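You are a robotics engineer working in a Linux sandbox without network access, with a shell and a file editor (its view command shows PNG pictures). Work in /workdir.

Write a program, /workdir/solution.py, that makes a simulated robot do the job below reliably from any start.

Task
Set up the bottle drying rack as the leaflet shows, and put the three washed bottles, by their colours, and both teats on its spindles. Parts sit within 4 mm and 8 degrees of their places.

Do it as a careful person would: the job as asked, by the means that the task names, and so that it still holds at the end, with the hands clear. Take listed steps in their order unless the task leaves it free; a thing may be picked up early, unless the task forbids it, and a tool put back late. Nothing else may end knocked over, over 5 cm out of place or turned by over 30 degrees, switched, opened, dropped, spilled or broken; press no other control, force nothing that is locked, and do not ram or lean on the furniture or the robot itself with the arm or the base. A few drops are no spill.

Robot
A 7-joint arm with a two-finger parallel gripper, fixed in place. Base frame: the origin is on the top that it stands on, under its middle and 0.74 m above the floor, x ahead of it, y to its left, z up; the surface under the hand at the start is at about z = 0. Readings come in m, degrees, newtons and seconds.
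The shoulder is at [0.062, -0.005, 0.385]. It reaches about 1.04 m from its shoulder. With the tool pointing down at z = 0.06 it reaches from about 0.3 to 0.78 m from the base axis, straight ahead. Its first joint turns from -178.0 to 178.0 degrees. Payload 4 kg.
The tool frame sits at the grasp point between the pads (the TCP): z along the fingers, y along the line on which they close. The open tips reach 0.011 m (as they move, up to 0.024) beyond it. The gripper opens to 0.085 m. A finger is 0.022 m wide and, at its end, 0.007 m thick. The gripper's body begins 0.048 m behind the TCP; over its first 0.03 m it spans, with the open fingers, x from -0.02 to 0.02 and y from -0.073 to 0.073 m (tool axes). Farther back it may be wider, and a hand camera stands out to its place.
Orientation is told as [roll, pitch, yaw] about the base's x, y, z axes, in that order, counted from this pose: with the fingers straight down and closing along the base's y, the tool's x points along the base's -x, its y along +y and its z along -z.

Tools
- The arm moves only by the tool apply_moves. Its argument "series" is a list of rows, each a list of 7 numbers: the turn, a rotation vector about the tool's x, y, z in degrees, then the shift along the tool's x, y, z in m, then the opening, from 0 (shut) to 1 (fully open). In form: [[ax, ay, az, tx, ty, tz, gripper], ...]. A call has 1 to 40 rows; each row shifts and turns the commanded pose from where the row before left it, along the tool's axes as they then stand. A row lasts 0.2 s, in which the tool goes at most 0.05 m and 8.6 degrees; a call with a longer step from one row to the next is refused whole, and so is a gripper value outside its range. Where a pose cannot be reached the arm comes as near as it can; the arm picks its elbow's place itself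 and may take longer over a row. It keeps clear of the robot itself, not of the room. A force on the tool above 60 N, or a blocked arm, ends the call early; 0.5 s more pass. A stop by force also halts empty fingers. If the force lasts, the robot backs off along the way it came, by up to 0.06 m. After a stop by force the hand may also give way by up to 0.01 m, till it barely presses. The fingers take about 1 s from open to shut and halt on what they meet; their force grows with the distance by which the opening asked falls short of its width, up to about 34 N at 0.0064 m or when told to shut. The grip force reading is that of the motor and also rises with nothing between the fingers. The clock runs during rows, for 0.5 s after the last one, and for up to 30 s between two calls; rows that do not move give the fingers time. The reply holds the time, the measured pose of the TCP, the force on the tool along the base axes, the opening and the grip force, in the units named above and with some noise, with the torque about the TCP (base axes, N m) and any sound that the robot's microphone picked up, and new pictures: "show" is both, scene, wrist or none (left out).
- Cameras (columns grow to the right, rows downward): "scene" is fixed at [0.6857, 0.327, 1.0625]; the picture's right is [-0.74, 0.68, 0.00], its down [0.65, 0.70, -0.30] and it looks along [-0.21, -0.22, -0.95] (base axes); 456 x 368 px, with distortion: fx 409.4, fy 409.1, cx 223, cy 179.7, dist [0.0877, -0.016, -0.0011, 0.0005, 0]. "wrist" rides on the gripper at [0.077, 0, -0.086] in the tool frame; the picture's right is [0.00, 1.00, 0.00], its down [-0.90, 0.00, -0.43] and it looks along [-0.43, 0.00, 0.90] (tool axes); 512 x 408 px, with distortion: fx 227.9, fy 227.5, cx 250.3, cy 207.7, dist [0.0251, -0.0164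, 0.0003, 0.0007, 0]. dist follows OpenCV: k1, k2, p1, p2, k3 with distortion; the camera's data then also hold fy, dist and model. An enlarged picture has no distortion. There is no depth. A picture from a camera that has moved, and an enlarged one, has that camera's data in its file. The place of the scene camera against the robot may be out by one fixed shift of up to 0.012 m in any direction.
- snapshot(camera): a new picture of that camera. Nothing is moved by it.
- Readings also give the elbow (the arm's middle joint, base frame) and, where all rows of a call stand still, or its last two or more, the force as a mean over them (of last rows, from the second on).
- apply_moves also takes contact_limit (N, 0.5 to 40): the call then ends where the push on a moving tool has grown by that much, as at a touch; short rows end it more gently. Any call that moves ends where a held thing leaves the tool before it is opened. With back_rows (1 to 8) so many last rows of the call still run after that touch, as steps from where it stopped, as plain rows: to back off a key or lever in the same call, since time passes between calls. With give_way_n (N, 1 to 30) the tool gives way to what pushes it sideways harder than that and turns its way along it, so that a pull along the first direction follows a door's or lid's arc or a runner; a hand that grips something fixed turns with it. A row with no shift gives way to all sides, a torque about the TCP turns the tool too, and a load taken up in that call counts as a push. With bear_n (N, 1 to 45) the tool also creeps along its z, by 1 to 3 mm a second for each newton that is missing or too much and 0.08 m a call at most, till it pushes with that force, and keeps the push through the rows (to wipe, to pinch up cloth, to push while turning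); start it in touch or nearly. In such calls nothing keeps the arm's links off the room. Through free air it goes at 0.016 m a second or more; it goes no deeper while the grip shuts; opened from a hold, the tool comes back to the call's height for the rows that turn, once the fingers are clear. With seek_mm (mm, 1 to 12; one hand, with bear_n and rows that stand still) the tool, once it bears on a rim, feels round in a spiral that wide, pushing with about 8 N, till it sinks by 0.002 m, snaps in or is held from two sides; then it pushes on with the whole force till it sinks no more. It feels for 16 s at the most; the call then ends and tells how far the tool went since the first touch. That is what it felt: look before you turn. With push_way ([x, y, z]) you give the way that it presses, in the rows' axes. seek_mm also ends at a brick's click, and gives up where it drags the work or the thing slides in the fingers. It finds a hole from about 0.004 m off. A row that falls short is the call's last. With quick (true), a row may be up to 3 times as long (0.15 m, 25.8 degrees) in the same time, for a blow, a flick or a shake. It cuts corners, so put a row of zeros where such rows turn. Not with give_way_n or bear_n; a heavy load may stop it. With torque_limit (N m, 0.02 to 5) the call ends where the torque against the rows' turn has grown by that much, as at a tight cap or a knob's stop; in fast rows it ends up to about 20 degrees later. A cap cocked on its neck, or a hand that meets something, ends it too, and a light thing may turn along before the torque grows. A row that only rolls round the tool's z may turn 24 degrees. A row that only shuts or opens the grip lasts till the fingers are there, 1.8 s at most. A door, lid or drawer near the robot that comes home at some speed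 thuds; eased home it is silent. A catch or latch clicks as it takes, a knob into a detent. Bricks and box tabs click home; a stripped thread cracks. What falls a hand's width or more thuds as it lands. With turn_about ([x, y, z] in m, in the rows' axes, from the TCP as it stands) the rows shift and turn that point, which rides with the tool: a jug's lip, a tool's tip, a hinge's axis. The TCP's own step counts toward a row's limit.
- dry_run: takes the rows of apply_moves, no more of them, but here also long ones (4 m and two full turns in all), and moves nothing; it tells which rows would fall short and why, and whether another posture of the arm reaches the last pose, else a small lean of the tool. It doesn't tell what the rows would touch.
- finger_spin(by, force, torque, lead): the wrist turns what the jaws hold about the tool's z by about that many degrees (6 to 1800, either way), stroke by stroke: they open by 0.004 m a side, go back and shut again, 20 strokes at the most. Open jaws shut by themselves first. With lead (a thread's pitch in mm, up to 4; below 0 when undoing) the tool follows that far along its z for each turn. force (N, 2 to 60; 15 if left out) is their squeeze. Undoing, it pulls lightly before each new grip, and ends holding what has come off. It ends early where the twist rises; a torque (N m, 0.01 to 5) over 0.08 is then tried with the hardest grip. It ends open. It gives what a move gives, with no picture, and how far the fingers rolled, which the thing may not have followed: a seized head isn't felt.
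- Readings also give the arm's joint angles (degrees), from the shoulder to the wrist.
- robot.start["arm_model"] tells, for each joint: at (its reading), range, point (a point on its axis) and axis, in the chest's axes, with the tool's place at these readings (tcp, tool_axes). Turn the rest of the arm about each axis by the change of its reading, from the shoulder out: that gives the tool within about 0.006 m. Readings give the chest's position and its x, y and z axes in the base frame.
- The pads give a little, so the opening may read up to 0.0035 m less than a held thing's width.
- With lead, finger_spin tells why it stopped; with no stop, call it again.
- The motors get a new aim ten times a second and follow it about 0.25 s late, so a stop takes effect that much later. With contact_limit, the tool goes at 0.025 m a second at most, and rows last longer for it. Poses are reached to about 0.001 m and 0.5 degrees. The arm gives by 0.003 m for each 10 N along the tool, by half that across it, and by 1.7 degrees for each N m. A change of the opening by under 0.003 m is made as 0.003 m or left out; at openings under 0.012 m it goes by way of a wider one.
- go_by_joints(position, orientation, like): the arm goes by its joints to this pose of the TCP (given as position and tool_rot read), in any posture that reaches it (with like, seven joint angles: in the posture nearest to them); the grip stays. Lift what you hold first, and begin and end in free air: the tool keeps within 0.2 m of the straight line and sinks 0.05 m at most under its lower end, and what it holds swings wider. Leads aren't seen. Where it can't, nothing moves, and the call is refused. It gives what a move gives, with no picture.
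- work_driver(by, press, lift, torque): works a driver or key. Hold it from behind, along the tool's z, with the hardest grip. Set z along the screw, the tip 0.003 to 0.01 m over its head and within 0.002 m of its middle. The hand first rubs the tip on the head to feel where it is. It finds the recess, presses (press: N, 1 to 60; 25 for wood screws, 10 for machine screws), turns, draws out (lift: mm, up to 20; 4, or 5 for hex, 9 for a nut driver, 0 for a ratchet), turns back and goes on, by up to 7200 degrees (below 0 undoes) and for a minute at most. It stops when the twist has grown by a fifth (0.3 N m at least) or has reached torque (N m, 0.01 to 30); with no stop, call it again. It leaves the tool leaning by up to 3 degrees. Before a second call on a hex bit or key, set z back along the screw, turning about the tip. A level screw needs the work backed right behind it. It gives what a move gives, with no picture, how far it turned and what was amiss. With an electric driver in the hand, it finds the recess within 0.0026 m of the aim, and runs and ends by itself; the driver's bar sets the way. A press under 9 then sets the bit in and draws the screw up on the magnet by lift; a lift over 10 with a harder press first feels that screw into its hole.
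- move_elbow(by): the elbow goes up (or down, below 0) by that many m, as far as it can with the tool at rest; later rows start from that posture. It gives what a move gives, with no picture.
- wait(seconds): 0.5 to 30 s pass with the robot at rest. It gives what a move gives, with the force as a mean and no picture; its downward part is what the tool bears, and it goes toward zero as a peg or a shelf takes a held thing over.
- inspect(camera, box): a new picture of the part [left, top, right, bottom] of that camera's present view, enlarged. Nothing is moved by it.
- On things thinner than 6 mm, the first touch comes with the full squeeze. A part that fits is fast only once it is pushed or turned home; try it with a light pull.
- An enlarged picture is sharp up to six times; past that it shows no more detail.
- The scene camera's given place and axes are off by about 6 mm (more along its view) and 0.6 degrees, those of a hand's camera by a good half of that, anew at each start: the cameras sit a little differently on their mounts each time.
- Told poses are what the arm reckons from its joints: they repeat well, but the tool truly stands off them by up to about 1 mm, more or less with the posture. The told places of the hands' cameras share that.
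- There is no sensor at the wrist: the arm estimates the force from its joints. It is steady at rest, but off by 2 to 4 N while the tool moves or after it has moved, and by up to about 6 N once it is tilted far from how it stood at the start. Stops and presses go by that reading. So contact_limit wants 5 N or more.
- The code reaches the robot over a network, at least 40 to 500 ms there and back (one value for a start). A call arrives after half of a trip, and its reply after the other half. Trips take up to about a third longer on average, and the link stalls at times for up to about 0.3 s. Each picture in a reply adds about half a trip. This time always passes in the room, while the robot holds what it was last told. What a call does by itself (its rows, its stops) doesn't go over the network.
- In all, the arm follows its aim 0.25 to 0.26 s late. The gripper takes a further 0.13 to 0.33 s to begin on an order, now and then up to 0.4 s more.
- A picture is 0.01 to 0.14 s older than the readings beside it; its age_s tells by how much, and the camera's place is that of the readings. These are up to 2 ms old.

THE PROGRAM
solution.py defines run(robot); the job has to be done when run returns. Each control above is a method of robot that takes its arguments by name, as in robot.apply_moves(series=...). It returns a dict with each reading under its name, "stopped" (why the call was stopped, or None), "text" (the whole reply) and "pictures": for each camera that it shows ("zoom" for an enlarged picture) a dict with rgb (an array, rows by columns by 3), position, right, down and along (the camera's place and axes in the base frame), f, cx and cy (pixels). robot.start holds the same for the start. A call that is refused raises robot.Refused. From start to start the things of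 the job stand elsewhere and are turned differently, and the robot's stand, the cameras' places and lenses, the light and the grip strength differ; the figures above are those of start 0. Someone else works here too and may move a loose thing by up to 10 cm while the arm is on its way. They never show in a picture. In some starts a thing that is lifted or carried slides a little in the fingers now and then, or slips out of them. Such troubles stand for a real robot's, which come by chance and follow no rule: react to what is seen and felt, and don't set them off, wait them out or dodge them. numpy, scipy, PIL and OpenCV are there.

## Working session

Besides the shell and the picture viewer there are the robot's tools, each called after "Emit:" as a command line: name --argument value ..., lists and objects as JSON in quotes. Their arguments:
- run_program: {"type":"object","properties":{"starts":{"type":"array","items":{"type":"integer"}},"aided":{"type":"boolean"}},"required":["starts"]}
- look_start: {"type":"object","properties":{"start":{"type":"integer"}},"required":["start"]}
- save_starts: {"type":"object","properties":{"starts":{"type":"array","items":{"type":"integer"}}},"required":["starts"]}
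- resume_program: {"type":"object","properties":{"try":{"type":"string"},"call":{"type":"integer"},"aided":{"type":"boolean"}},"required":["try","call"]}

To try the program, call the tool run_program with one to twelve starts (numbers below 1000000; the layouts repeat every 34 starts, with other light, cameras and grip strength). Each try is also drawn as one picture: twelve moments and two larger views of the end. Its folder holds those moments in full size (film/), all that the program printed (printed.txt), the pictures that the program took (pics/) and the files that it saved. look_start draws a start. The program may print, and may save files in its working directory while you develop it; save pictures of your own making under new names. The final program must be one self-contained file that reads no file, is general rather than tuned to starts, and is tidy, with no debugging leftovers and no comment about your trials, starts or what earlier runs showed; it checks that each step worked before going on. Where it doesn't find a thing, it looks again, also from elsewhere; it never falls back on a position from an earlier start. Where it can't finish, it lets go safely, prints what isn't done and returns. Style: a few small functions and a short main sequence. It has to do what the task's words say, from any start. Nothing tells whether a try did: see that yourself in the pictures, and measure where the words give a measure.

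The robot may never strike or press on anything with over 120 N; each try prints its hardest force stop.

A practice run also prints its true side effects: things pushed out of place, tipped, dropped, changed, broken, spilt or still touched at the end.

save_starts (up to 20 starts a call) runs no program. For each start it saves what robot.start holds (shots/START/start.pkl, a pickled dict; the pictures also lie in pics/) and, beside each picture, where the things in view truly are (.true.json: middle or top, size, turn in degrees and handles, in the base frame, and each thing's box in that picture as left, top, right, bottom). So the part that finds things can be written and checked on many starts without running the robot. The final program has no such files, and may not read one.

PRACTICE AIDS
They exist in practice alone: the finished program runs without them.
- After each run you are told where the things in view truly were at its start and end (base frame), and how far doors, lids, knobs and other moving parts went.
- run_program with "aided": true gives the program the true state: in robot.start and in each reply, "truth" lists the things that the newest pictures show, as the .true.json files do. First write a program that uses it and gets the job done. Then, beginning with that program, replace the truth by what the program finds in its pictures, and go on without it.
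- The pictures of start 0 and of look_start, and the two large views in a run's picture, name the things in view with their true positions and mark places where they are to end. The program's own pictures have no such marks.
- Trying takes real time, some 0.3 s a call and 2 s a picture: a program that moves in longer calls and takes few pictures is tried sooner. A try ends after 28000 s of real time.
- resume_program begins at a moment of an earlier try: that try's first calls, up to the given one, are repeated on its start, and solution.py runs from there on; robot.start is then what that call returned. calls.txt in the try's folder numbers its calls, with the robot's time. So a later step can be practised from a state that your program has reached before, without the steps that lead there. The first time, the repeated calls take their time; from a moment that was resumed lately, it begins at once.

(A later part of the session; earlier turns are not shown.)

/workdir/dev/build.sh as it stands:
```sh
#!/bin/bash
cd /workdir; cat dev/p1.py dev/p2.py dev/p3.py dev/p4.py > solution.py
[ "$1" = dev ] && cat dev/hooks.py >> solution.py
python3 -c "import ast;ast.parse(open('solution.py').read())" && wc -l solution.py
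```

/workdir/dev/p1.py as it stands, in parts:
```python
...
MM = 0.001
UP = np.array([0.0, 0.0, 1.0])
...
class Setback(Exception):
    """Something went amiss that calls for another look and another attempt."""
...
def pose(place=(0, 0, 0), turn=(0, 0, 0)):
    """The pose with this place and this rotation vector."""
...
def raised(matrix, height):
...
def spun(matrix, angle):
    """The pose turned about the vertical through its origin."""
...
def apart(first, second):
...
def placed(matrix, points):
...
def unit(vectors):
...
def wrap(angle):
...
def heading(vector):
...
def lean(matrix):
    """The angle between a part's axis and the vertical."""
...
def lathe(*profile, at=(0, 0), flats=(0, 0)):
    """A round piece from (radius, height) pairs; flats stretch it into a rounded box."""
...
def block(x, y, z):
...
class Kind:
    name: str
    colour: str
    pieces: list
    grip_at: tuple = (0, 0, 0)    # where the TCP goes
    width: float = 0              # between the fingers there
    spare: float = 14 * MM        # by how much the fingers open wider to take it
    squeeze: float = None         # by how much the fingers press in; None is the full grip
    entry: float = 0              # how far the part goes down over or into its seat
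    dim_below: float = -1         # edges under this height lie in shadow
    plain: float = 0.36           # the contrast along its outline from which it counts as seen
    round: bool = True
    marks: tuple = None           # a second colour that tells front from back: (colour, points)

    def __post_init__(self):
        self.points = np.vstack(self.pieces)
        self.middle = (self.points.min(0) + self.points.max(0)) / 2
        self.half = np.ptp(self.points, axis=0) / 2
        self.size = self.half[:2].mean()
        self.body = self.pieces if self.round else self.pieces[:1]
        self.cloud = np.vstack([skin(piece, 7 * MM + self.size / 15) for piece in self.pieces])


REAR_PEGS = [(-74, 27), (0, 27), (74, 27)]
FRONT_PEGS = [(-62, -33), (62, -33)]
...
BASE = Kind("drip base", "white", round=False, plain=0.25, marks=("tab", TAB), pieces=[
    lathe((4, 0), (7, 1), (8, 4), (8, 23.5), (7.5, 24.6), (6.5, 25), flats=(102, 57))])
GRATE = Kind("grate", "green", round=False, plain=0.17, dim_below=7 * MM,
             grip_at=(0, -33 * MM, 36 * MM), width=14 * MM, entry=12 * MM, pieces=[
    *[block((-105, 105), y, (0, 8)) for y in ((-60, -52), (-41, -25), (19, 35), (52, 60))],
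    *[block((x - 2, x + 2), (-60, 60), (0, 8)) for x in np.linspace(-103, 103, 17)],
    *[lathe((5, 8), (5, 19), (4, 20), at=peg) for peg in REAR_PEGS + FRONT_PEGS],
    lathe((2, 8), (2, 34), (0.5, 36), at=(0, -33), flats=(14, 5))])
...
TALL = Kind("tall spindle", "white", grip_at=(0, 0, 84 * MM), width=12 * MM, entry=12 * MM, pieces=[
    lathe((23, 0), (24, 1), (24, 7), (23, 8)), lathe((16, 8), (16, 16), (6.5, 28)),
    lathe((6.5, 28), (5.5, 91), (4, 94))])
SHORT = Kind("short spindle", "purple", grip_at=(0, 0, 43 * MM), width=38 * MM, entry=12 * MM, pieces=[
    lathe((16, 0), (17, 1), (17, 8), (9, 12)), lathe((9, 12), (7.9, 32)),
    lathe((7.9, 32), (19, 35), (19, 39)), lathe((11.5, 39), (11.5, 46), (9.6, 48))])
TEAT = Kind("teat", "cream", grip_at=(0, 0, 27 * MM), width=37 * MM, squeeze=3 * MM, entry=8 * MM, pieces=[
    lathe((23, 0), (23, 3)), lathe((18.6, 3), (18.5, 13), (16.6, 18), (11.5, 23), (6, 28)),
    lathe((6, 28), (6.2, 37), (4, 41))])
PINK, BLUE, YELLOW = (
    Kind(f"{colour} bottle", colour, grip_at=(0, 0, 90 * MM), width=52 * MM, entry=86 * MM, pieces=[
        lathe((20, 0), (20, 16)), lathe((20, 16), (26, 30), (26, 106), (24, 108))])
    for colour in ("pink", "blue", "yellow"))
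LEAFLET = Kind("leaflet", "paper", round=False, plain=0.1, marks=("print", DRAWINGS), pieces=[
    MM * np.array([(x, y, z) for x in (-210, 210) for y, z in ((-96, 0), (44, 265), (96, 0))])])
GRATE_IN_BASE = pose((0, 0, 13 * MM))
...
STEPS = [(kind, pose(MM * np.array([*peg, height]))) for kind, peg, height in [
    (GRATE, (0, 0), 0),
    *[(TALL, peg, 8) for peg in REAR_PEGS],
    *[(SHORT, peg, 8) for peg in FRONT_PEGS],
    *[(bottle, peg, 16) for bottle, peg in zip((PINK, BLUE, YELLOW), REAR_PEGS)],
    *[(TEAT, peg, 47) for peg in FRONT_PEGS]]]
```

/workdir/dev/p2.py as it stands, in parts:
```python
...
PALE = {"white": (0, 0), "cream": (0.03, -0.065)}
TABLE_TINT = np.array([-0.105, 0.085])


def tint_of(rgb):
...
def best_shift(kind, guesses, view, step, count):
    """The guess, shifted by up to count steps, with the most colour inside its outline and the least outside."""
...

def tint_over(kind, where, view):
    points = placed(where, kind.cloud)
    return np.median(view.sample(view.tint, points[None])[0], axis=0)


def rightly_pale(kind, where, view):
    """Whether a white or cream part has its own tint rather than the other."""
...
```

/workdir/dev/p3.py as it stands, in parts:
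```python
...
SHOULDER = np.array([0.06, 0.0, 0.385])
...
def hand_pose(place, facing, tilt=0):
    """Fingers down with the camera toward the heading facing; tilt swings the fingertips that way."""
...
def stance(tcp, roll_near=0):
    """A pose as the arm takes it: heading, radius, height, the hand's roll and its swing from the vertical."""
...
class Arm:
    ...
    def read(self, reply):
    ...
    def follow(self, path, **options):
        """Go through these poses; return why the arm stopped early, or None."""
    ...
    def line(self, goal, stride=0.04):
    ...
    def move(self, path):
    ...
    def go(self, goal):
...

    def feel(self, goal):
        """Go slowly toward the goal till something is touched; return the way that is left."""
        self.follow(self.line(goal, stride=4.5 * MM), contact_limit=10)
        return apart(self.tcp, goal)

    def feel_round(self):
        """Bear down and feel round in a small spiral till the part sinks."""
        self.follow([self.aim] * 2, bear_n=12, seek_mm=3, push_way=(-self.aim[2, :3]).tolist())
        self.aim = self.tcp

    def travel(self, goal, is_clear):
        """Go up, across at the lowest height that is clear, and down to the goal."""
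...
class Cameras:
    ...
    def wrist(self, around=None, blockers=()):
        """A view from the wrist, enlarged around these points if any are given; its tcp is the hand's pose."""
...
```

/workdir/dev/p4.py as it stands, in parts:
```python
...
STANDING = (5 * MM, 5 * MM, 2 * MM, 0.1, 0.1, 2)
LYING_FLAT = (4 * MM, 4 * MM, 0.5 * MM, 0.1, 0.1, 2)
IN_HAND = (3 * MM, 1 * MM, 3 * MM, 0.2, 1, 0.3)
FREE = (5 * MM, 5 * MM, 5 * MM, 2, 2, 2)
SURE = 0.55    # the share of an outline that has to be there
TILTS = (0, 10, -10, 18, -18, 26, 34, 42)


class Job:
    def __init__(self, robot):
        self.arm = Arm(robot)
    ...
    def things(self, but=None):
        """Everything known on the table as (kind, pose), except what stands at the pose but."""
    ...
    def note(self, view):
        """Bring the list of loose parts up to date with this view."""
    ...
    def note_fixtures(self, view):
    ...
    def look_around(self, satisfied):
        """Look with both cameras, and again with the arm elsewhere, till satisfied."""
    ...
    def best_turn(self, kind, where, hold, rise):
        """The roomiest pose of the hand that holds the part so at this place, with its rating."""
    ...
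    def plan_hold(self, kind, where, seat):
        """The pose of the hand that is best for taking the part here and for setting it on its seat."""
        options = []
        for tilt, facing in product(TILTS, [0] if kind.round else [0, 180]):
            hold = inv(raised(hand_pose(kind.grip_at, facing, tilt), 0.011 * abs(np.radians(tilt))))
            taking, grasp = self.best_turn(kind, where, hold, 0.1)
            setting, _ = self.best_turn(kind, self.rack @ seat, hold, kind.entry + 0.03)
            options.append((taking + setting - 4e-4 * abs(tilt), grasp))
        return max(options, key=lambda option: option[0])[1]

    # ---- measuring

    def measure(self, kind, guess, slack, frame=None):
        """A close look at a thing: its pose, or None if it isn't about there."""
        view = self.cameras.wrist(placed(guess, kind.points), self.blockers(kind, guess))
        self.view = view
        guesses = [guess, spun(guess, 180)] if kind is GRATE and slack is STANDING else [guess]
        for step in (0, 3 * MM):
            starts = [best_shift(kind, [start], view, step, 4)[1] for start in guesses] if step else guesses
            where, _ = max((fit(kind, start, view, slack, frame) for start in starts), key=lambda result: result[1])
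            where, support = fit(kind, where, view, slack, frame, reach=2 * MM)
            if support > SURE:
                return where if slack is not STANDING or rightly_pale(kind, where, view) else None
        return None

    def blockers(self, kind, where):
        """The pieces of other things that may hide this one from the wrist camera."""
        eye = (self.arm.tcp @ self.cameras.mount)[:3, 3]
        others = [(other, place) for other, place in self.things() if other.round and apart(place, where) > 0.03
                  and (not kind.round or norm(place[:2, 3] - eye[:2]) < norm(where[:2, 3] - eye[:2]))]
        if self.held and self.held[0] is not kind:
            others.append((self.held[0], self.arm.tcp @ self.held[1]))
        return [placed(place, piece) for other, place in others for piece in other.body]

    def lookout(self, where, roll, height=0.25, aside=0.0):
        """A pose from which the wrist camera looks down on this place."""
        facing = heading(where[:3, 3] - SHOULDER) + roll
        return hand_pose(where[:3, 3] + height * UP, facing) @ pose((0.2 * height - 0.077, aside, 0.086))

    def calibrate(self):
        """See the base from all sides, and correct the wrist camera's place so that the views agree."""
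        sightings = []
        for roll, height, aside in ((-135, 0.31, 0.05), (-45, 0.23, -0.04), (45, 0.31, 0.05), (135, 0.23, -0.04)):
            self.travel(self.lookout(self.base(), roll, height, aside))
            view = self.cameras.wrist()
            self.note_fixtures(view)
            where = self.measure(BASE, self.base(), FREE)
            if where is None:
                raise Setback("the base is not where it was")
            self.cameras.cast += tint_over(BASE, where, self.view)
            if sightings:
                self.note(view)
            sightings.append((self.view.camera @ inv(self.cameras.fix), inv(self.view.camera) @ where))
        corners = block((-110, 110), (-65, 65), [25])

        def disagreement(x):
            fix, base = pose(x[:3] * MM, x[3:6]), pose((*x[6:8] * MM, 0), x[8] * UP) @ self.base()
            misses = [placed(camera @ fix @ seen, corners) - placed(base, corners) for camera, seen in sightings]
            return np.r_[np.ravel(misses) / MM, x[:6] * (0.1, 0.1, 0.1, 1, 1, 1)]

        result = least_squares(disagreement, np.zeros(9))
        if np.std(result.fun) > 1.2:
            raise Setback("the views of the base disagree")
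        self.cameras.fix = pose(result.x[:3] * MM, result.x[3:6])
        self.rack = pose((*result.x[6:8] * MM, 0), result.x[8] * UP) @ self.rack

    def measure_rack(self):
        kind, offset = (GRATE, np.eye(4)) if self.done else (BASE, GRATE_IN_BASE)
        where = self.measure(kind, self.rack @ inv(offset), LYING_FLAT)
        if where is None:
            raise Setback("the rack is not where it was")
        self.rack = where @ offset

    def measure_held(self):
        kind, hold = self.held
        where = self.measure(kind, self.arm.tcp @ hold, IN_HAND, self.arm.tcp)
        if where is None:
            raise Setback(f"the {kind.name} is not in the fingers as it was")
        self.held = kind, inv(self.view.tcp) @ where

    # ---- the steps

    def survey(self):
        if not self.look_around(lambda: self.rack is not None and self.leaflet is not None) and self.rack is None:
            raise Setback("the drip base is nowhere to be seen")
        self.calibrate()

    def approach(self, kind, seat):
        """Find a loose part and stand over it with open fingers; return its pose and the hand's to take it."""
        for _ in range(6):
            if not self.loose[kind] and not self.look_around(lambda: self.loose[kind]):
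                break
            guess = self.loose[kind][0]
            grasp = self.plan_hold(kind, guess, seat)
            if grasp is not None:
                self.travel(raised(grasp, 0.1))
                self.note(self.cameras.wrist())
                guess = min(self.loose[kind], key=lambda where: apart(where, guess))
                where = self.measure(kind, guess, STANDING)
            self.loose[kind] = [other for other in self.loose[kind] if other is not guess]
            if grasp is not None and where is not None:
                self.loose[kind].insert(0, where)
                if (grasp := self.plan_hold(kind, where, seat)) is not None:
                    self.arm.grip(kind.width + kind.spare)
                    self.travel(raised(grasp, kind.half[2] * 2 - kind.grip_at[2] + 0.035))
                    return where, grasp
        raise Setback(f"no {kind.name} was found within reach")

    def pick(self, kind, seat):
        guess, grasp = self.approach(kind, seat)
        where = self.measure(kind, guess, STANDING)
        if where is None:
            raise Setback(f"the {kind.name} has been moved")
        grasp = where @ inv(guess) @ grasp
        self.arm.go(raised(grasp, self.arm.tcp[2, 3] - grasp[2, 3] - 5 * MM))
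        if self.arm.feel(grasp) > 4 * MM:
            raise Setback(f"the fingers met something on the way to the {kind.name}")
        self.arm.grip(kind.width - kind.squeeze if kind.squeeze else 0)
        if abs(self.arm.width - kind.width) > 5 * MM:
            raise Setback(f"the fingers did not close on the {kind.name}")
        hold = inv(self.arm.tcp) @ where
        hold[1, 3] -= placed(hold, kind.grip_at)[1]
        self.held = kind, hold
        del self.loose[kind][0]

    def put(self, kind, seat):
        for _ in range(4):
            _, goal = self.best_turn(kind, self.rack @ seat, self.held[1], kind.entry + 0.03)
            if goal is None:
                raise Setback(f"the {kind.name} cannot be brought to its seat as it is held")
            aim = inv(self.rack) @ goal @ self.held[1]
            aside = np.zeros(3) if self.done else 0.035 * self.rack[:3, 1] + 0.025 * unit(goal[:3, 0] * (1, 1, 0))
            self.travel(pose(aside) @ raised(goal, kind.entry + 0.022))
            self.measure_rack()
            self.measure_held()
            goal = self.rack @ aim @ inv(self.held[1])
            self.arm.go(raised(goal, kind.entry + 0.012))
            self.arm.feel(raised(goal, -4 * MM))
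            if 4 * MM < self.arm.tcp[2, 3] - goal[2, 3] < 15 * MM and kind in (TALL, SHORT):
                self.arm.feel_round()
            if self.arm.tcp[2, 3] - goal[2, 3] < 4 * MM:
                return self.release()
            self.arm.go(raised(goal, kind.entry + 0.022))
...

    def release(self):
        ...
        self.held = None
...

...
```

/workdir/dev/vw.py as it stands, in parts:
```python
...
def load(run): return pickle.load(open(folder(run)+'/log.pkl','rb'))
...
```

```bash
cd /workdir; python3 - <<'E'
import re
def sub(f,a,b,n=1):
    s=open(f).read(); assert s.count(a)>=1,(f,a); open(f,'w').write(s.replace(a,b) if n==0 else s.replace(a,b,n))
sub('dev/p1.py','''TEAT = Kind("teat", "cream", grip_at=(0, 0, 27 * MM), width=37 * MM, squeeze=3 * MM, entry=8 * MM, pieces=[
    lathe((23, 0), (23, 3)), lathe((18.6, 3), (18.5, 13), (16.6, 18), (11.5, 23), (6, 28)),''',
'''TEAT = Kind("teat", "cream", grip_at=(0, 0, 53 * MM), width=12 * MM, entry=8 * MM, pieces=[
    lathe((23.1, 0), (23.1, 3)), lathe((18.7, 3), (18.6, 13), (16.7, 18), (11.5, 23), (6, 28)),''')
sub('dev/p1.py','''    squeeze: float = None         # by how much the fingers press in; None is the full grip
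''','')
sub('dev/p1.py','(TEAT, peg, 47)','(TEAT, peg, 47.5)')
sub('dev/p3.py','''    def feel(self, goal):
        """Go slowly toward the goal till something is touched; return the way that is left."""
        self.follow(self.line(goal, stride=4.5 * MM), contact_limit=10)
        return apart(self.tcp, goal)

    def feel_round(self):
        """Bear down and feel round in a small spiral till the part sinks."""
        self.follow([self.aim] * 2, bear_n=12, seek_mm=3, push_way=(-self.aim[2, :3]).tolist())
        self.aim = self.tcp
''','''    def settle(self, goal, point):
        """Go to the goal, and correct the aim till this point of the tool stands right over its place."""
        self.go(goal)
        for _ in range(4):
            miss = placed(goal - self.tcp, point) * (1, 1, 0)
            if norm(miss) < 0.35 * MM:
                break
            self.move([pose(0.7 * miss) @ self.aim])

    def lower_to(self, height):
        """Go slowly down till the TCP is at this height or something is touched."""
        self.follow(self.line(raised(self.aim, height - self.aim[2, 3]), stride=3.5 * MM), contact_limit=10)
''')
s=open('dev/p2.py').read()
s=s.replace('''def tint_over(kind''','''def match(kind, guesses, view, slack, frame=None):
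    """The part's pose near one of the guesses, or None if the view does not show it there."""
    for step in (0, 3 * MM):
        starts = [best_shift(kind, [guess], view, step, 4)[1] for guess in guesses] if step else guesses
        where, _ = max((fit(kind, start, view, slack, frame) for start in starts), key=lambda result: result[1])
        where, support = fit(kind, where, view, slack, frame, reach=2 * MM)
        if support > SURE:
            return where
    return None


def tint_over(kind''',1).replace('''TABLE_TINT = np.array([-0.105, 0.085])
''','''TABLE_TINT = np.array([-0.105, 0.085])
SURE = 0.5    # the share of an outline that has to be there
''',1)
open('dev/p2.py','w').write(s)
s=open('dev/p4.py').read()
head=s[:s.index('    # ---- measuring')].replace('SURE = 0.55    # the share of an outline that has to be there\n','SEATED = (1.5 * MM, 1.5 * MM, 1 * MM, 1, 1, 1)\n')
head=head.replace('TILTS = (0, 10, -10, 18, -18, 26, 34, 42)\n','''TILTS = (0, 10, -10, 18, -18, 26, 34, 42)
NUDGES = [pose(turn=angle * UP)[:3, 0] * size * MM    # where to try a seat, around its measured place
          for size, angles in ((0, (0, 0)), (1, (0, 180, 60, 240, 120, 300)), (2, (30, 210, 90, 270, 150, 330)))
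          for angle in angles]
''')
tail='''    # ---- measuring

    def look_at(self, kind, where):
        """A close view of a thing, which knows the other things that may hide it."""
        eye = (self.arm.tcp @ self.cameras.mount)[:3, 3]
        farthest = norm(where[:2, 3] - eye[:2]) if kind.round else np.inf
        others = [(other, place) for other, place in self.things() if other.round
                  and norm(place[:2, 3] - where[:2, 3]) > 0.02 and norm(place[:2, 3] - eye[:2]) < farthest]
        if self.held:
            others.append((self.held[0], self.arm.tcp @ self.held[1]))
        blockers = [placed(place, piece) for other, place in others for piece in other.body]
        return self.cameras.wrist(placed(where, kind.points), blockers)

    def lookout(self, where, roll, height=0.25, aside=0.0):
        """A pose from which the wrist camera looks down on this place."""
        facing = heading(where[:3, 3] - SHOULDER) + roll
        return hand_pose(where[:3, 3] + height * UP, facing) @ pose((0.2 * height - 0.077, aside, 0.086))

    def calibrate(self):
        """See the base from all sides, and correct the wrist camera's place so that the views agree."""
        sightings = []
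        for roll, height, aside in ((-135, 0.31, 0.05), (-45, 0.23, -0.04), (45, 0.31, 0.05), (135, 0.23, -0.04)):
            self.travel(self.lookout(self.base(), roll, height, aside))
            wide = self.cameras.wrist()
            self.note_fixtures(wide)
            view = self.look_at(BASE, self.base())
            where = match(BASE, [self.base()], view, FREE)
            if where is None:
                raise Setback("the base is not where it was")
            self.cameras.cast += tint_over(BASE, where, view)
            if sightings:
                self.note(wide)
            sightings.append((view.camera @ inv(self.cameras.fix), inv(view.camera) @ where))
        corners = block((-110, 110), (-65, 65), [25])

        def disagreement(x):
            fix, base = pose(x[:3] * MM, x[3:6]), pose((*x[6:8] * MM, 0), x[8] * UP) @ self.base()
            misses = [placed(camera @ fix @ seen, corners) - placed(base, corners) for camera, seen in sightings]
            return np.r_[np.ravel(misses) / MM, x[:6] * (0.1, 0.1, 0.1, 1, 1, 1)]

        result = least_squares(disagreement, np.zeros(9))
        if np.std(result.fun) > 1.2:
            raise Setback("the views of the base disagree")
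        self.cameras.fix = pose(result.x[:3] * MM, result.x[3:6])
        self.rack = pose((*result.x[6:8] * MM, 0), result.x[8] * UP) @ self.rack

    def measure_rack(self):
        kind, offset = (GRATE, np.eye(4)) if self.done else (BASE, GRATE_IN_BASE)
        guess = self.rack @ inv(offset)
        where = match(kind, [guess], self.look_at(kind, guess), LYING_FLAT)
        if where is None:
            raise Setback("the rack is not where it was")
        self.rack = where @ offset

    def measure_held(self):
        kind, hold = self.held
        view = self.cameras.wrist(placed(self.arm.tcp @ hold, kind.points))
        where = match(kind, [view.tcp @ hold], view, IN_HAND, view.tcp)
        if where is None:
            raise Setback(f"the {kind.name} is not in the fingers as it was")
        self.held = kind, inv(view.tcp) @ where

    def measure_loose(self, kind, guess):
        view = self.look_at(kind, guess)
        where = match(kind, [guess] if kind.round else [guess, spun(guess, 180)], view, STANDING)
        return where if where is not None and rightly_pale(kind, where, view) else None

    def sits(self, kind, seat):
        """Whether the wrist camera, from where it is, sees the part on its seat."""
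        self.measure_rack()
        goal = self.rack @ seat
        where = match(kind, [goal], self.look_at(kind, goal), SEATED)
        return where is not None and norm(placed(where - goal, kind.middle)) < 4 * MM and lean(where) < 6

    # ---- the steps

    def survey(self):
        if not self.look_around(lambda: self.rack is not None and self.leaflet is not None) and self.rack is None:
            raise Setback("the drip base is nowhere to be seen")
        self.calibrate()

    def approach(self, kind, seat):
        """Find a loose part and stand over it with open fingers; return its pose and the hand's to take it."""
        for _ in range(6):
            if not self.loose[kind] and not self.look_around(lambda: self.loose[kind]):
                break
            guess = self.loose[kind][0]
            grasp = self.plan_hold(kind, guess, seat)
            if grasp is not None:
                self.travel(raised(grasp, 0.1))
                self.note(self.cameras.wrist())
                guess = min(self.loose[kind], key=lambda where: apart(where, guess))
                where = self.measure_loose(kind, guess)
            self.loose[kind] = [other for other in self.loose[kind] if other is not guess]
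            if grasp is not None and where is not None:
                self.loose[kind].insert(0, where)
                if (grasp := self.plan_hold(kind, where, seat)) is not None:
                    self.arm.grip(kind.width + kind.spare)
                    self.travel(raised(grasp, top_of(kind, where) + 0.035 - grasp[2, 3]))
                    return where, grasp
        raise Setback(f"no {kind.name} was found within reach")

    def pick(self, kind, seat):
        guess, grasp = self.approach(kind, seat)
        where = self.measure_loose(kind, guess)
        if where is None:
            raise Setback(f"the {kind.name} has been moved")
        grasp = where @ inv(guess) @ grasp
        self.arm.go(raised(grasp, self.arm.tcp[2, 3] - grasp[2, 3] - 5 * MM))
        self.arm.lower_to(grasp[2, 3])
        if apart(self.arm.tcp, grasp) > 4 * MM:
            raise Setback(f"the fingers met something on the way to the {kind.name}")
        self.arm.grip(0)
        if abs(self.arm.width - kind.width) > 5 * MM:
            raise Setback(f"the fingers did not close on the {kind.name}")
        hold = inv(self.arm.tcp) @ where
        hold[1, 3] -= placed(hold, kind.grip_at)[1]
        self.held = kind, hold
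        del self.loose[kind][0]

    def put(self, kind, seat):
        """Bring the held part over its seat and lower it; where it stops short, lift it and try a little aside."""
        _, goal = self.best_turn(kind, self.rack @ seat, self.held[1], kind.entry + 0.03)
        if goal is None:
            raise Setback(f"the {kind.name} cannot be brought to its seat as it is held")
        seat = inv(self.rack) @ goal @ self.held[1]
        aside = np.zeros(3) if self.done else 0.035 * self.rack[:3, 1] + 0.025 * unit(goal[:3, 0] * (1, 1, 0))
        for nudge in NUDGES:
            self.travel(pose(aside) @ raised(goal, kind.entry + 0.022))
            self.measure_rack()
            self.measure_held()
            goal = pose(nudge) @ self.rack @ seat @ inv(self.held[1])
            self.arm.settle(raised(goal, kind.entry + 6 * MM), self.held[1][:3, 3])
            self.arm.lower_to(goal[2, 3] - 3 * MM)
            if self.arm.tcp[2, 3] - goal[2, 3] < 4 * MM:
                return self.release()
        raise Setback(f"the {kind.name} does not go home")

    def release(self):
        kind, hold = self.held
        self.held = None
        self.arm.grip(kind.width + kind.spare)
        self.arm.rise_to(top_of(kind, self.arm.tcp @ hold) + 0.05)

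    def mount(self, step):
        kind, seat = step
        for _ in range(3):
            try:
                if not self.held:
                    self.pick(kind, seat)
                self.put(kind, seat)
                self.done.append(self.todo.pop(0))
                if not self.sits(kind, seat):
                    print("SITS FAILED")
                return
            except Setback as setback:
                print(f"Setback: {setback}")
                self.recover()
        raise Setback("gave up")

    def recover(self):
        if self.held and abs(self.arm.width - self.held[0].width) > 5 * MM:
            self.held = None
        if not self.held:
            self.arm.grip(max(self.arm.opening, self.arm.width + 14 * MM))
        self.arm.rise_to(self.arm.tcp[2, 3] + 0.05)
        self.note(self.cameras.wrist())


def run(robot):
    job = Job(robot)
    job.survey()
    while job.todo:
        job.mount(job.todo[0])
    job.arm.rise_to(0.3)
'''
open('dev/p4.py','w').write(head+tail)
sub('dev/p3.py','''    def lower_to(self''','''    def rise_to(self, height):
        self.follow(self.line(raised(self.aim, max(height - self.aim[2, 3], 0))))

    def lower_to(self''')
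sub('dev/p1.py','''REAR_PEGS = [''','''def top_of(kind, where):
    return placed(where, kind.points)[:, 2].max()


REAR_PEGS = [''')
E
cat > dev/hooks.py <<'E'


# ======== DEV HOOKS
import pickle, time, traceback, sys, base64, re
np.set_printoptions(precision=1, suppress=True, linewidth=200)
KEY={BASE:'drip base',GRATE:'rack grate',TALL:'tall',SHORT:'short',TEAT:'teat',PINK:'pink',BLUE:'blue',YELLOW:'yellow',LEAFLET:'leaflet'}
BYNAME={k.name:k for k in KEY}
_print=print; _F=open('dev.txt','w')
def print(*a):
    s=' '.join(map(str,a)); _F.write(s+'\n'); _F.flush()
    if not s.startswith(('  [','==','calib')): _print(f"[{ST['n']}]",s)
LOG=[]; ST=dict(truth=[],t=0,n=0,pic=None)
def _truth_err(kind,W):
    T=[t for t in ST['truth'] if KEY.get(kind,'rack grate') in t['name']]
    if not T: return ''
    mid=kind.middle+((0,-.01,0) if kind is BASE else 0); c=placed(W,mid)
    t=min(T,key=lambda t:norm(c-t['centre'])); e=(c-t['centre'])*1e3
    return f"err {e} lean {lean(W):.1f}/{t['tilt']}"+('' if kind.round else f" yaw {wrap(heading(W[:3,0])-t['yaw']):.1f}")
class Proxy:
    def __init__(s,r):
        s._r=r; s.start=r.start; s.Refused=r.Refused
        if 'wrist' not in (s.start.get('pictures') or {}): s.start=r.snapshot(camera='wrist') | {k:v for k,v in r.start.items() if k not in('pictures',)}
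    def __getattr__(s,name):
        f=getattr(s._r,name)
        def g(**k):
            r=f(**k); ST['n']+=1; ST['t']=r.get('time',ST['t'])
            if r.get('pictures'):
                ST['pic']=list(r['pictures'].values())[0]; t=r.get('truth') or []; ST['truth']=t['things'] if isinstance(t,dict) else t
            if r.get('stopped') and 'by as much as was asked' not in r['stopped']: print(f"t={ST['t']} STOP",r['stopped'][:120],np.array(r['position'])*1e3)
            if name=='apply_moves':
                snd=[l for l in r['text'].split('\n') if 'sound' in l or 'heard' in l]
                if snd: print(f"  [{ST['n']}] t={ST['t']}",snd)
                ST['last']=r
            return r
        return g
_fit=fit
def fit(*a,**k):
    r=_fit(*a,**k); ST['fit']=r; return r
_match=match
def match(kind,guesses,v,slack,*a,**k):
    r=_match(kind,guesses,v,slack,*a,**k); W,s=ST['fit']; guess=guesses[0]
    who=sys._getframe(1).f_code.co_name
    print(f"  [{ST['n']}] {who:13s} {kind.name:13s} sup {s:.2f} moved {(W-guess)[:3,3]*1e3} {_truth_err(kind,W)}")
    if who=='measure_held':
        T=[t for t in ST['truth'] if KEY[kind] in t['name']]; c=placed(guess,kind.middle)
        if T:
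            t=min(T,key=lambda t:norm(c-t['centre'])); d=(t['centre']-c)@v.tcp[:3,:3]*1e3
            if norm(d)>4.5 or abs(t['tilt']-lean(guess))>2.5: print('slide',kind.name,d,'tilt',t['tilt'],'fit',_truth_err(kind,W),'%.2f'%s)
    LOG.append(dict(n=ST['n'],who=who,kind=kind.name,guess=guess,W=W,sup=s,pic=ST['pic'],camera=v.camera,tcp=getattr(v,'tcp',None),blocked=v.blocked,cast=ST['job'].cameras.cast.copy(),truth=ST['truth'],slack=slack))
    return r
_settle=Arm.settle
def settle(self,goal,point):
    n=ST['n']; _settle(self,goal,point); print(f"  [{ST['n']}] settle {ST['n']-n} miss(tool) {placed(self.tcp-goal,point)@goal[:3,:3]*1e3}"); ST['settled']=True
Arm.settle=settle
_lower=Arm.lower_to
def lower_to(self,h):
    _lower(self,h); L=ST['last']; left=(self.tcp[2,3]-h)*1e3
    print(f"  [{ST['n']}] lower left {left:.1f} F {L['contact_force']} stop {bool(L['stopped'])} stance {stance(self.tcp)*(1,1e3,1e3,1,1,1)} j7 {self.roll}")
    if left>7 and ST['job'].held: ST.setdefault('jams',[]).append(f"{ST['job'].held[0].name.split()[0]}{left-3:.0f}@{ST['n']}")
Arm.lower_to=lower_to
_grip=Arm.grip
def grip(self,o):
    r=_grip(self,o)
    if o<self.width+.0005: print(f"  [{ST['n']}] grip {self.width*1e3:.1f} {ST['last']['gripper_force']}")
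    return r
Arm.grip=grip
def _dump(j):
    d=dict(n=ST['n'],done=[[i for i,s in enumerate(STEPS) if s is t][0] for t in j.done],loose={k.name:v for k,v in j.loose.items()},leaflet=j.leaflet,rack=j.rack,
           held=j.held and (j.held[0].name,j.held[1]),fix=j.cameras.fix,cast=j.cameras.cast,opening=j.arm.opening)
    ST.setdefault('states',{})[ST['n']]=d
def _load(j,d):
    j.done=[STEPS[i] for i in d['done']]; j.todo=[s for i,s in enumerate(STEPS) if i not in d['done']]; j.loose={BYNAME[k]:v for k,v in d['loose'].items()}
    j.leaflet=d['leaflet']; j.rack=d['rack']; j.held=d['held'] and (BYNAME[d['held'][0]],d['held'][1]); j.cameras.fix=d['fix']; j.cameras.cast=d['cast']; j.arm.opening=d['opening']; ST['n']=d['n']
_init=Job.__init__
def init(self,robot): _init(self,robot); ST['job']=self
Job.__init__=init
_mount=Job.mount
def mount(self,*a):
    _dump(self); print(f"== {self.todo[0][0].name} t={ST['t']} call {ST['n']}"); return _mount(self,*a)
Job.mount=mount
_recover=Job.recover
def recover(self,*a):
    _dump(self); return _recover(self,*a)
Job.recover=recover
_survey=Job.survey
def survey(self):
    if 'RESUME' not in globals(): return _survey(self)
    _load(self,pickle.loads(base64.b64decode(RESUME))); self.calibrated=True
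    if RESUME_RECOVER: self.recover()
Job.survey=survey
_ls=least_squares
def least_squares(f,x):
    r=_ls(f,x); print('calib',r.x.round(2).tolist(),'std %.2f'%np.std(r.fun)); return r
_run=run
def run(robot):
    try: _run(Proxy(robot))
    except Exception: print(traceback.format_exc()[-400:])
    finally:
        pickle.dump(LOG,open('log.pkl','wb')); pickle.dump(ST.get('states'),open('states.pkl','wb')); print('end t',ST['t'],'done',len(ST['job'].done),'jams',*ST.get('jams',[]))
E
cat > dev/resume.py <<'E'
# usage: resume.py RUN.START CALL [r]  -> appends the saved state to solution.py (after build.sh dev)
import sys,pickle,base64,glob
a,_,b=sys.argv[1].partition('.'); f=glob.glob(f'/workdir/runs/{int(a):03d}_'+(f'start{b}' if b else '*'))[0]
S=pickle.load(open(f+'/states.pkl','rb')); n=int(sys.argv[2])
if n not in S: print('states at',list(S)); sys.exit()
open('/workdir/solution.py','a').write(f"RESUME={base64.b64encode(pickle.dumps(S[n]))!r}\nRESUME_RECOVER={len(sys.argv)>3}\n")
E
bash dev/build.sh dev
```

```text
959 solution.py
```

Emit:
run_program --starts '[0,3,13,17,24,31]' --aided true

```text
start 0: the program ran to its end; ended at 342 s after 248 calls; force stops 0; side effects: rack bottle2 is still touched; picture: runs/018_start0/film.png
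truly, at the start (base frame, m): white drip base middle [0.498, -0.021, 0.013], turned 134.0 degrees; green rack grate middle [0.722, -0.213, 0.022], turned -135.0 degrees; tall white spindle middle [0.428, 0.211, 0.051], turned 134.0 degrees; tall white spindle middle [0.373, 0.158, 0.051], turned 134.0 degrees; tall white spindle middle [0.318, 0.105, 0.051], turned 134.0 degrees; short purple spindle middle [0.701, -0.07, 0.028], turned 135.0 degrees; short purple spindle middle [0.663, -0.108, 0.028], turned 135.0 degrees; washed pink bottle middle [0.308, 0.225, 0.058], turned 134.0 degrees; washed blue bottle middle [0.254, 0.172, 0.058], turned 134.0 degrees; washed yellow bottle middle [0.308, 0.33, 0.054], turned 73.0 degrees; washed silicone teat middle [0.623, -0.148, 0.025], turned 135.0 degrees; washed silicone teat middle [0.581, -0.19, 0.025], turned 135.0 degrees; bottle rack leaflet middle [0.363, -0.281, 0.133], turned 147.0 degrees; grate tray middle [0.691, -0.182, 0.007], turned 135.0 degrees
truly, at the end (base frame, m): white drip base middle [0.499, -0.019, 0.013], turned 134.0 degrees; green rack grate middle [0.492, -0.025, 0.031], turned 134.0 degrees; tall white spindle middle [0.473, -0.043, 0.068], turned 133.0 degrees; tall white spindle middle [0.422, 0.01, 0.068], turned 133.0 degrees; tall white spindle middle [0.524, -0.097, 0.068], turned 152.0 degrees; short purple spindle middle [0.473, 0.043, 0.045], turned -151.0 degrees; short purple spindle middle [0.559, -0.047, 0.045], turned -122.0 degrees; washed pink bottle middle [0.526, -0.096, 0.083], turned 98.0 degrees; washed blue bottle middle [0.473, -0.042, 0.083], turned -166.0 degrees; washed yellow bottle middle [0.423, 0.011, 0.242], turned 117.0 degrees; washed silicone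 teat middle [0.623, -0.148, 0.025], turned 135.0 degrees; washed silicone teat middle [0.581, -0.19, 0.025], turned 135.0 degrees; washed bottle tray middle [0.34, 0.192, 0.007], turned 134.0 degrees; bottle rack leaflet middle [0.363, -0.281, 0.133], turned 147.0 degrees; grate tray middle [0.691, -0.182, 0.007], turned 135.0 degrees
[148] slide short spindle [-1.1 -0.1 -0.3] tilt 3 fit err [-1.  -0.1 -1.4] lean 0.4/3 0.89
[236] Setback: the yellow bottle is not in the fingers as it was
[241] Setback: the yellow bottle is not in the fingers as it was
[246] Setback: the yellow bottle is not in the fingers as it was
[248]    job.mount(job.todo[0])
    ~~~~~~~~~^^^^^^^^^^^^^
  File "solution.py", line 939, in mount
    _dump(self); print(f"== {self.todo[0][0].name} t={ST['t']} call {ST['n']}"); return _mount(self,*a)
                                                                                        ~~~~~~^^^^^^^^^
  File "solution.py", line 844, in mount
    raise Setback("gave up")
<run_path>.Setback: gave up

[248] end t 342.0 done 8 jams tall13@52 tall15@105 tall4@114 short10@145

start 3: the program ran to its end; ended at 379 s after 251 calls; force stops 0; side effects: rack teat0 is still touched; picture: runs/018_start3/film.png
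truly, at the start (base frame, m): white drip base middle [0.448, -0.356, 0.013], turned -2.0 degrees; green rack grate middle [0.139, -0.36, 0.022], turned 90.0 degrees; tall white spindle middle [0.634, -0.436, 0.051], turned 0.0 degrees; tall white spindle middle [0.634, -0.36, 0.051], turned 0.0 degrees; tall white spindle middle [0.634, -0.284, 0.051], turned 0.0 degrees; short purple spindle middle [0.255, -0.446, 0.028], turned 0.0 degrees; short purple spindle middle [0.255, -0.392, 0.028], turned 0.0 degrees; washed pink bottle middle [0.839, -0.399, 0.054], turned -11.0 degrees; washed blue bottle middle [0.727, -0.284, 0.058], turned 0.0 degrees; washed yellow bottle middle [0.727, -0.436, 0.058], turned 0.0 degrees; washed silicone teat middle [0.255, -0.336, 0.025], turned 0.0 degrees; washed silicone teat middle [0.255, -0.276, 0.025], turned 0.0 degrees; bottle rack leaflet middle [0.542, -0.071, 0.133], turned -2.0 degrees; washed bottle tray middle [0.682, -0.36, 0.007], turned 0.0 degrees
truly, at the end (base frame, m): white drip base middle [0.448, -0.357, 0.013], turned -2.0 degrees; green rack grate middle [0.449, -0.348, 0.031], turned -2.0 degrees; tall white spindle middle [0.376, -0.318, 0.068], turned 44.0 degrees; tall white spindle middle [0.45, -0.321, 0.068], turned 57.0 degrees; tall white spindle middle [0.524, -0.325, 0.068], turned 59.0 degrees; short purple spindle middle [0.509, -0.384, 0.045], turned 9.0 degrees; short purple spindle middle [0.385, -0.378, 0.045], turned -47.0 degrees; washed pink bottle middle [0.376, -0.32, 0.083], turned -32.0 degrees; washed blue bottle middle [0.449, -0.323, 0.083], turned -2.0 degrees; washed yellow bottle middle [0.525, -0.326, 0.083], turned 12.0 degrees; washed silicone teat middle [0.385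, -0.378, 0.16], turned -1.0 degrees; washed silicone teat middle [0.255, -0.276, 0.025], turned 0.0 degrees; grate tray middle [0.183, -0.36, 0.007], turned 0.0 degrees; washed bottle tray middle [0.682, -0.36, 0.007], turned 0.0 degrees; bottle rack leaflet middle [0.542, -0.071, 0.133], turned -2.0 degrees
[239] slide teat [-4.5 -0.3  0.8] tilt 0 fit err [ 9.1 -0.2 -1.3] lean 0.2/0 0.33
[239] Setback: the teat is not in the fingers as it was
[244] Setback: the teat is not in the fingers as it was
[249] slide teat [-4.5 -0.2  0.7] tilt 0 fit err [ 9.4 -0.5 -0.5] lean 0.3/0 0.32
[249] Setback: the teat is not in the fingers as it was
[251]    job.mount(job.todo[0])
    ~~~~~~~~~^^^^^^^^^^^^^
  File "solution.py", line 939, in mount
    _dump(self); print(f"== {self.todo[0][0].name} t={ST['t']} call {ST['n']}"); return _mount(self,*a)
                                                                                        ~~~~~~^^^^^^^^^
  File "solution.py", line 844, in mount
    raise Setback("gave up")
<run_path>.Setback: gave up

[251] end t 378.8 done 9 jams tall12@49 tall13@98 short10@124 pink4@170

start 13: the program ran to its end; ended at 379 s after 222 calls; force stops 0; side effects: rack teat0 is still touched; picture: runs/018_start13/film.png
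truly, at the start (base frame, m): white drip base middle [0.495, -0.082, 0.013], turned 135.0 degrees; green rack grate middle [0.722, -0.283, 0.022], turned -135.0 degrees; tall white spindle middle [0.426, 0.12, 0.051], turned 135.0 degrees; tall white spindle middle [0.372, 0.067, 0.051], turned 135.0 degrees; tall white spindle middle [0.318, 0.013, 0.051], turned 135.0 degrees; short purple spindle middle [0.701, -0.14, 0.028], turned 135.0 degrees; short purple spindle middle [0.663, -0.179, 0.028], turned 135.0 degrees; washed pink bottle middle [0.306, 0.132, 0.058], turned 135.0 degrees; washed blue bottle middle [0.245, 0.069, 0.058], turned -138.0 degrees; washed yellow bottle middle [0.262, 0.231, 0.054], turned 25.0 degrees; washed silicone teat middle [0.623, -0.218, 0.025], turned 135.0 degrees; washed silicone teat middle [0.581, -0.261, 0.025], turned 135.0 degrees; bottle rack leaflet middle [0.408, -0.346, 0.133], turned 128.0 degrees; grate tray middle [0.691, -0.252, 0.007], turned 135.0 degrees; washed bottle tray middle [0.338, 0.101, 0.007], turned 135.0 degrees
truly, at the end (base frame, m): white drip base middle [0.495, -0.082, 0.013], turned 135.0 degrees; green rack grate middle [0.487, -0.09, 0.031], turned 135.0 degrees; tall white spindle middle [0.468, -0.109, 0.068], turned 149.0 degrees; tall white spindle middle [0.416, -0.057, 0.068], turned 164.0 degrees; tall white spindle middle [0.52, -0.162, 0.068], turned 149.0 degrees; short purple spindle middle [0.554, -0.111, 0.045], turned 119.0 degrees; short purple spindle middle [0.467, -0.023, 0.045], turned 165.0 degrees; washed pink bottle middle [0.518, -0.162, 0.083], turned 89.0 degrees; washed blue bottle middle [0.469, -0.111, 0.083], turned 86.0 degrees; washed yellow bottle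 middle [0.415, -0.058, 0.083], turned 83.0 degrees; washed silicone teat middle [0.554, -0.111, 0.158], turned -169.0 degrees; washed silicone teat middle [0.581, -0.261, 0.025], turned 135.0 degrees; grate tray middle [0.691, -0.252, 0.007], turned 135.0 degrees; bottle rack leaflet middle [0.408, -0.346, 0.133], turned 128.0 degrees; washed bottle tray middle [0.338, 0.101, 0.007], turned 135.0 degrees
[210] Setback: the teat is not in the fingers as it was
[215] Setback: the teat is not in the fingers as it was
[220] Setback: the teat is not in the fingers as it was
[222]    job.mount(job.todo[0])
    ~~~~~~~~~^^^^^^^^^^^^^
  File "solution.py", line 939, in mount
    _dump(self); print(f"== {self.todo[0][0].name} t={ST['t']} call {ST['n']}"); return _mount(self,*a)
                                                                                        ~~~~~~^^^^^^^^^
  File "solution.py", line 844, in mount
    raise Setback("gave up")
<run_path>.Setback: gave up

[222] end t 378.4 done 9 jams

start 17: the program ran to its end; ended at 373 s after 231 calls; force stops 0; side effects: rack teat1 is still touched; picture: runs/018_start17/film.png
truly, at the start (base frame, m): white drip base middle [0.421, 0.078, 0.013], turned -46.0 degrees; green rack grate middle [0.282, -0.156, 0.022], turned 135.0 degrees; tall white spindle middle [0.686, 0.14, 0.051], turned 45.0 degrees; tall white spindle middle [0.632, 0.194, 0.051], turned 45.0 degrees; tall white spindle middle [0.578, 0.248, 0.051], turned 45.0 degrees; short purple spindle middle [0.425, -0.135, 0.028], turned 45.0 degrees; short purple spindle middle [0.387, -0.097, 0.028], turned 45.0 degrees; washed pink bottle middle [0.698, 0.26, 0.058], turned 45.0 degrees; washed blue bottle middle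 [0.635, 0.303, 0.058], turned 138.0 degrees; washed yellow bottle middle [0.833, 0.296, 0.054], turned -20.0 degrees; washed silicone teat middle [0.347, -0.057, 0.025], turned 45.0 degrees; washed silicone teat middle [0.305, -0.015, 0.025], turned 45.0 degrees; washed bottle tray middle [0.666, 0.228, 0.007], turned 45.0 degrees; bottle rack leaflet middle [0.328, 0.331, 0.133], turned 41.0 degrees
truly, at the end (base frame, m): white drip base middle [0.421, 0.079, 0.013], turned -46.0 degrees; green rack grate middle [0.428, 0.087, 0.031], turned -46.0 degrees; tall white spindle middle [0.448, 0.106, 0.068], turned 45.0 degrees; tall white spindle middle [0.396, 0.159, 0.068], turned -165.0 degrees; tall white spindle middle [0.5, 0.053, 0.068], turned 148.0 degrees; short purple spindle middle [0.448, 0.019, 0.045], turned -31.0 degrees; short purple spindle middle [0.362, 0.108, 0.045], turned -44.0 degrees; washed pink bottle middle [0.396, 0.161, 0.083], turned 90.0 degrees; washed blue bottle middle [0.449, 0.107, 0.083], turned 92.0 degrees; washed yellow bottle middle [0.501, 0.054, 0.083], turned -73.0 degrees; washed silicone teat middle [0.347, -0.057, 0.025], turned 45.0 degrees; washed silicone teat middle [0.361, 0.111, 0.158], turned -74.0 degrees; bottle rack leaflet middle [0.328, 0.331, 0.133], turned 41.0 degrees; grate tray middle [0.313, -0.125, 0.007], turned 45.0 degrees; washed bottle tray middle [0.666, 0.228, 0.007], turned 45.0 degrees
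[28] slide grate [ 0.2 -0.5  5.4] tilt 0 fit err [ 1.1  0.8 -1. ] lean 0.2/0 yaw -0.1 0.99
[219] Setback: the teat is not in the fingers as it was
[224] Setback: the teat is not in the fingers as it was
[229] Setback: the teat is not in the fingers as it was
[231]    job.mount(job.todo[0])
    ~~~~~~~~~^^^^^^^^^^^^^
  File "solution.py", line 939, in mount
    _dump(self); print(f"== {self.todo[0][0].name} t={ST['t']} call {ST['n']}"); return _mount(self,*a)
                                                                                        ~~~~~~^^^^^^^^^
  File "solution.py", line 844, in mount
    raise Setback("gave up")
<run_path>.Setback: gave up

[231] end t 372.6 done 9 jams

start 24: the program ran to its end; ended at 13 s after 5 calls; force stops 0; side effects: none; picture: runs/018_start24/film.png
truly, at the start (base frame, m): white drip base middle [0.49, -0.188, 0.013], turned 1.0 degrees; green rack grate middle [0.189, -0.21, 0.022], turned 90.0 degrees; tall white spindle middle [0.684, -0.286, 0.051], turned 0.0 degrees; tall white spindle middle [0.684, -0.21, 0.051], turned 0.0 degrees; tall white spindle middle [0.684, -0.134, 0.051], turned 0.0 degrees; short purple spindle middle [0.305, -0.296, 0.028], turned 0.0 degrees; short purple spindle middle [0.305, -0.242, 0.028], turned 0.0 degrees; washed pink bottle middle [0.911, -0.176, 0.054], turned -60.0 degrees; washed blue bottle middle [0.774, -0.152, 0.058], turned -125.0 degrees; washed yellow bottle middle [0.777, -0.286, 0.058], turned 0.0 degrees; washed silicone teat middle [0.305, -0.186, 0.025], turned 0.0 degrees; washed silicone teat middle [0.305, -0.126, 0.025], turned 0.0 degrees; bottle rack leaflet middle [0.519, 0.044, 0.133], turned -2.0 degrees
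truly, at the end (base frame, m): green rack grate middle [0.189, -0.21, 0.022], turned 90.0 degrees; tall white spindle middle [0.684, -0.296, 0.051], turned 0.0 degrees; short purple spindle middle [0.304, -0.297, 0.028], turned 0.0 degrees; short purple spindle middle [0.304, -0.243, 0.028], turned 0.0 degrees; washed pink bottle middle [0.911, -0.176, 0.054], turned -60.0 degrees; washed blue bottle middle [0.773, -0.154, 0.058], turned -124.0 degrees; washed yellow bottle middle [0.777, -0.288, 0.058], turned 0.0 degrees; washed silicone teat middle [0.305, -0.187, 0.025], turned 0.0 degrees; washed silicone teat middle [0.305, -0.127, 0.024], turned 0.0 degrees; bottle rack leaflet middle [0.489, -0.183, 0.083], turned -2.0 degrees; grate tray middle [0.233, -0.211, 0.007], turned 0.0 degrees; washed bottle tray middle [0.731, -0.213, 0.007], turned 0.0 degrees
[5] ()
    ~~~~~~~~~~^^
  File "solution.py", line 947, in survey
    if 'RESUME' not in globals(): return _survey(self)
                                         ~~~~~~~^^^^^^
  File "solution.py", line 765, in survey
    self.calibrate()
    ~~~~~~~~~~~~~~^^
  File "solution.py", line 714, in calibrate
    raise Setback("the base is not where it was")
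<run_path>.Setback: the base is not where it was

[5] end t 12.9 done 0 jams

start 31: the program ran to its end; ended at 454 s after 236 calls; force stops 0; side effects: rack teat0 is still touched; picture: runs/018_start31/film.png
truly, at the start (base frame, m): white drip base middle [0.493, -0.088, 0.013], turned 140.0 degrees; green rack grate middle [0.722, -0.283, 0.022], turned -135.0 degrees; tall white spindle middle [0.39, 0.172, 0.051], turned 144.0 degrees; tall white spindle middle [0.346, 0.11, 0.051], turned 144.0 degrees; tall white spindle middle [0.301, 0.048, 0.051], turned 144.0 degrees; short purple spindle middle [0.701, -0.14, 0.028], turned 135.0 degrees; short purple spindle middle [0.663, -0.179, 0.028], turned 135.0 degrees; washed pink bottle middle [0.27, 0.164, 0.058], turned 144.0 degrees; washed blue bottle middle [0.226, 0.103, 0.058], turned 144.0 degrees; washed yellow bottle middle [0.248, 0.263, 0.054], turned -159.0 degrees; washed silicone teat middle [0.623, -0.218, 0.025], turned 135.0 degrees; washed silicone teat middle [0.581, -0.261, 0.025], turned 135.0 degrees; bottle rack leaflet middle [0.252, -0.237, 0.133], turned 124.0 degrees
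truly, at the end (base frame, m): white drip base middle [0.491, -0.088, 0.013], turned 140.0 degrees; green rack grate middle [0.483, -0.096, 0.031], turned 140.0 degrees; tall white spindle middle [0.466, -0.116, 0.068], turned 148.0 degrees; tall white spindle middle [0.409, -0.069, 0.068], turned 173.0 degrees; tall white spindle middle [0.523, -0.163, 0.068], turned 150.0 degrees; short purple spindle middle [0.552, -0.11, 0.045], turned 126.0 degrees; short purple spindle middle [0.456, -0.031, 0.045], turned 170.0 degrees; washed pink bottle middle [0.521, -0.163, 0.083], turned 105.0 degrees; washed blue bottle middle [0.466, -0.117, 0.083], turned 1.0 degrees; washed yellow bottle middle [0.409, -0.07, 0.083], turned -108.0 degrees; washed silicone teat middle [0.551, -0.109, 0.16], turned -162.0 degrees; washed silicone teat middle [0.581, -0.261, 0.025], turned 135.0 degrees; grate tray middle [0.691, -0.252, 0.007], turned 135.0 degrees; bottle rack leaflet middle [0.253, -0.236, 0.133], turned 124.0 degrees; washed bottle tray middle [0.307, 0.138, 0.007], turned 144.0 degrees
[18] Setback: no grate was found within reach
[224] Setback: the teat is not in the fingers as it was
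[229] Setback: the teat is not in the fingers as it was
[234] Setback: the teat is not in the fingers as it was
[236]    job.mount(job.todo[0])
    ~~~~~~~~~^^^^^^^^^^^^^
  File "solution.py", line 939, in mount
    _dump(self); print(f"== {self.todo[0][0].name} t={ST['t']} call {ST['n']}"); return _mount(self,*a)
                                                                                        ~~~~~~^^^^^^^^^
  File "solution.py", line 844, in mount
    raise Setback("gave up")
<run_path>.Setback: gave up

[236] end t 453.2 done 9 jams
```

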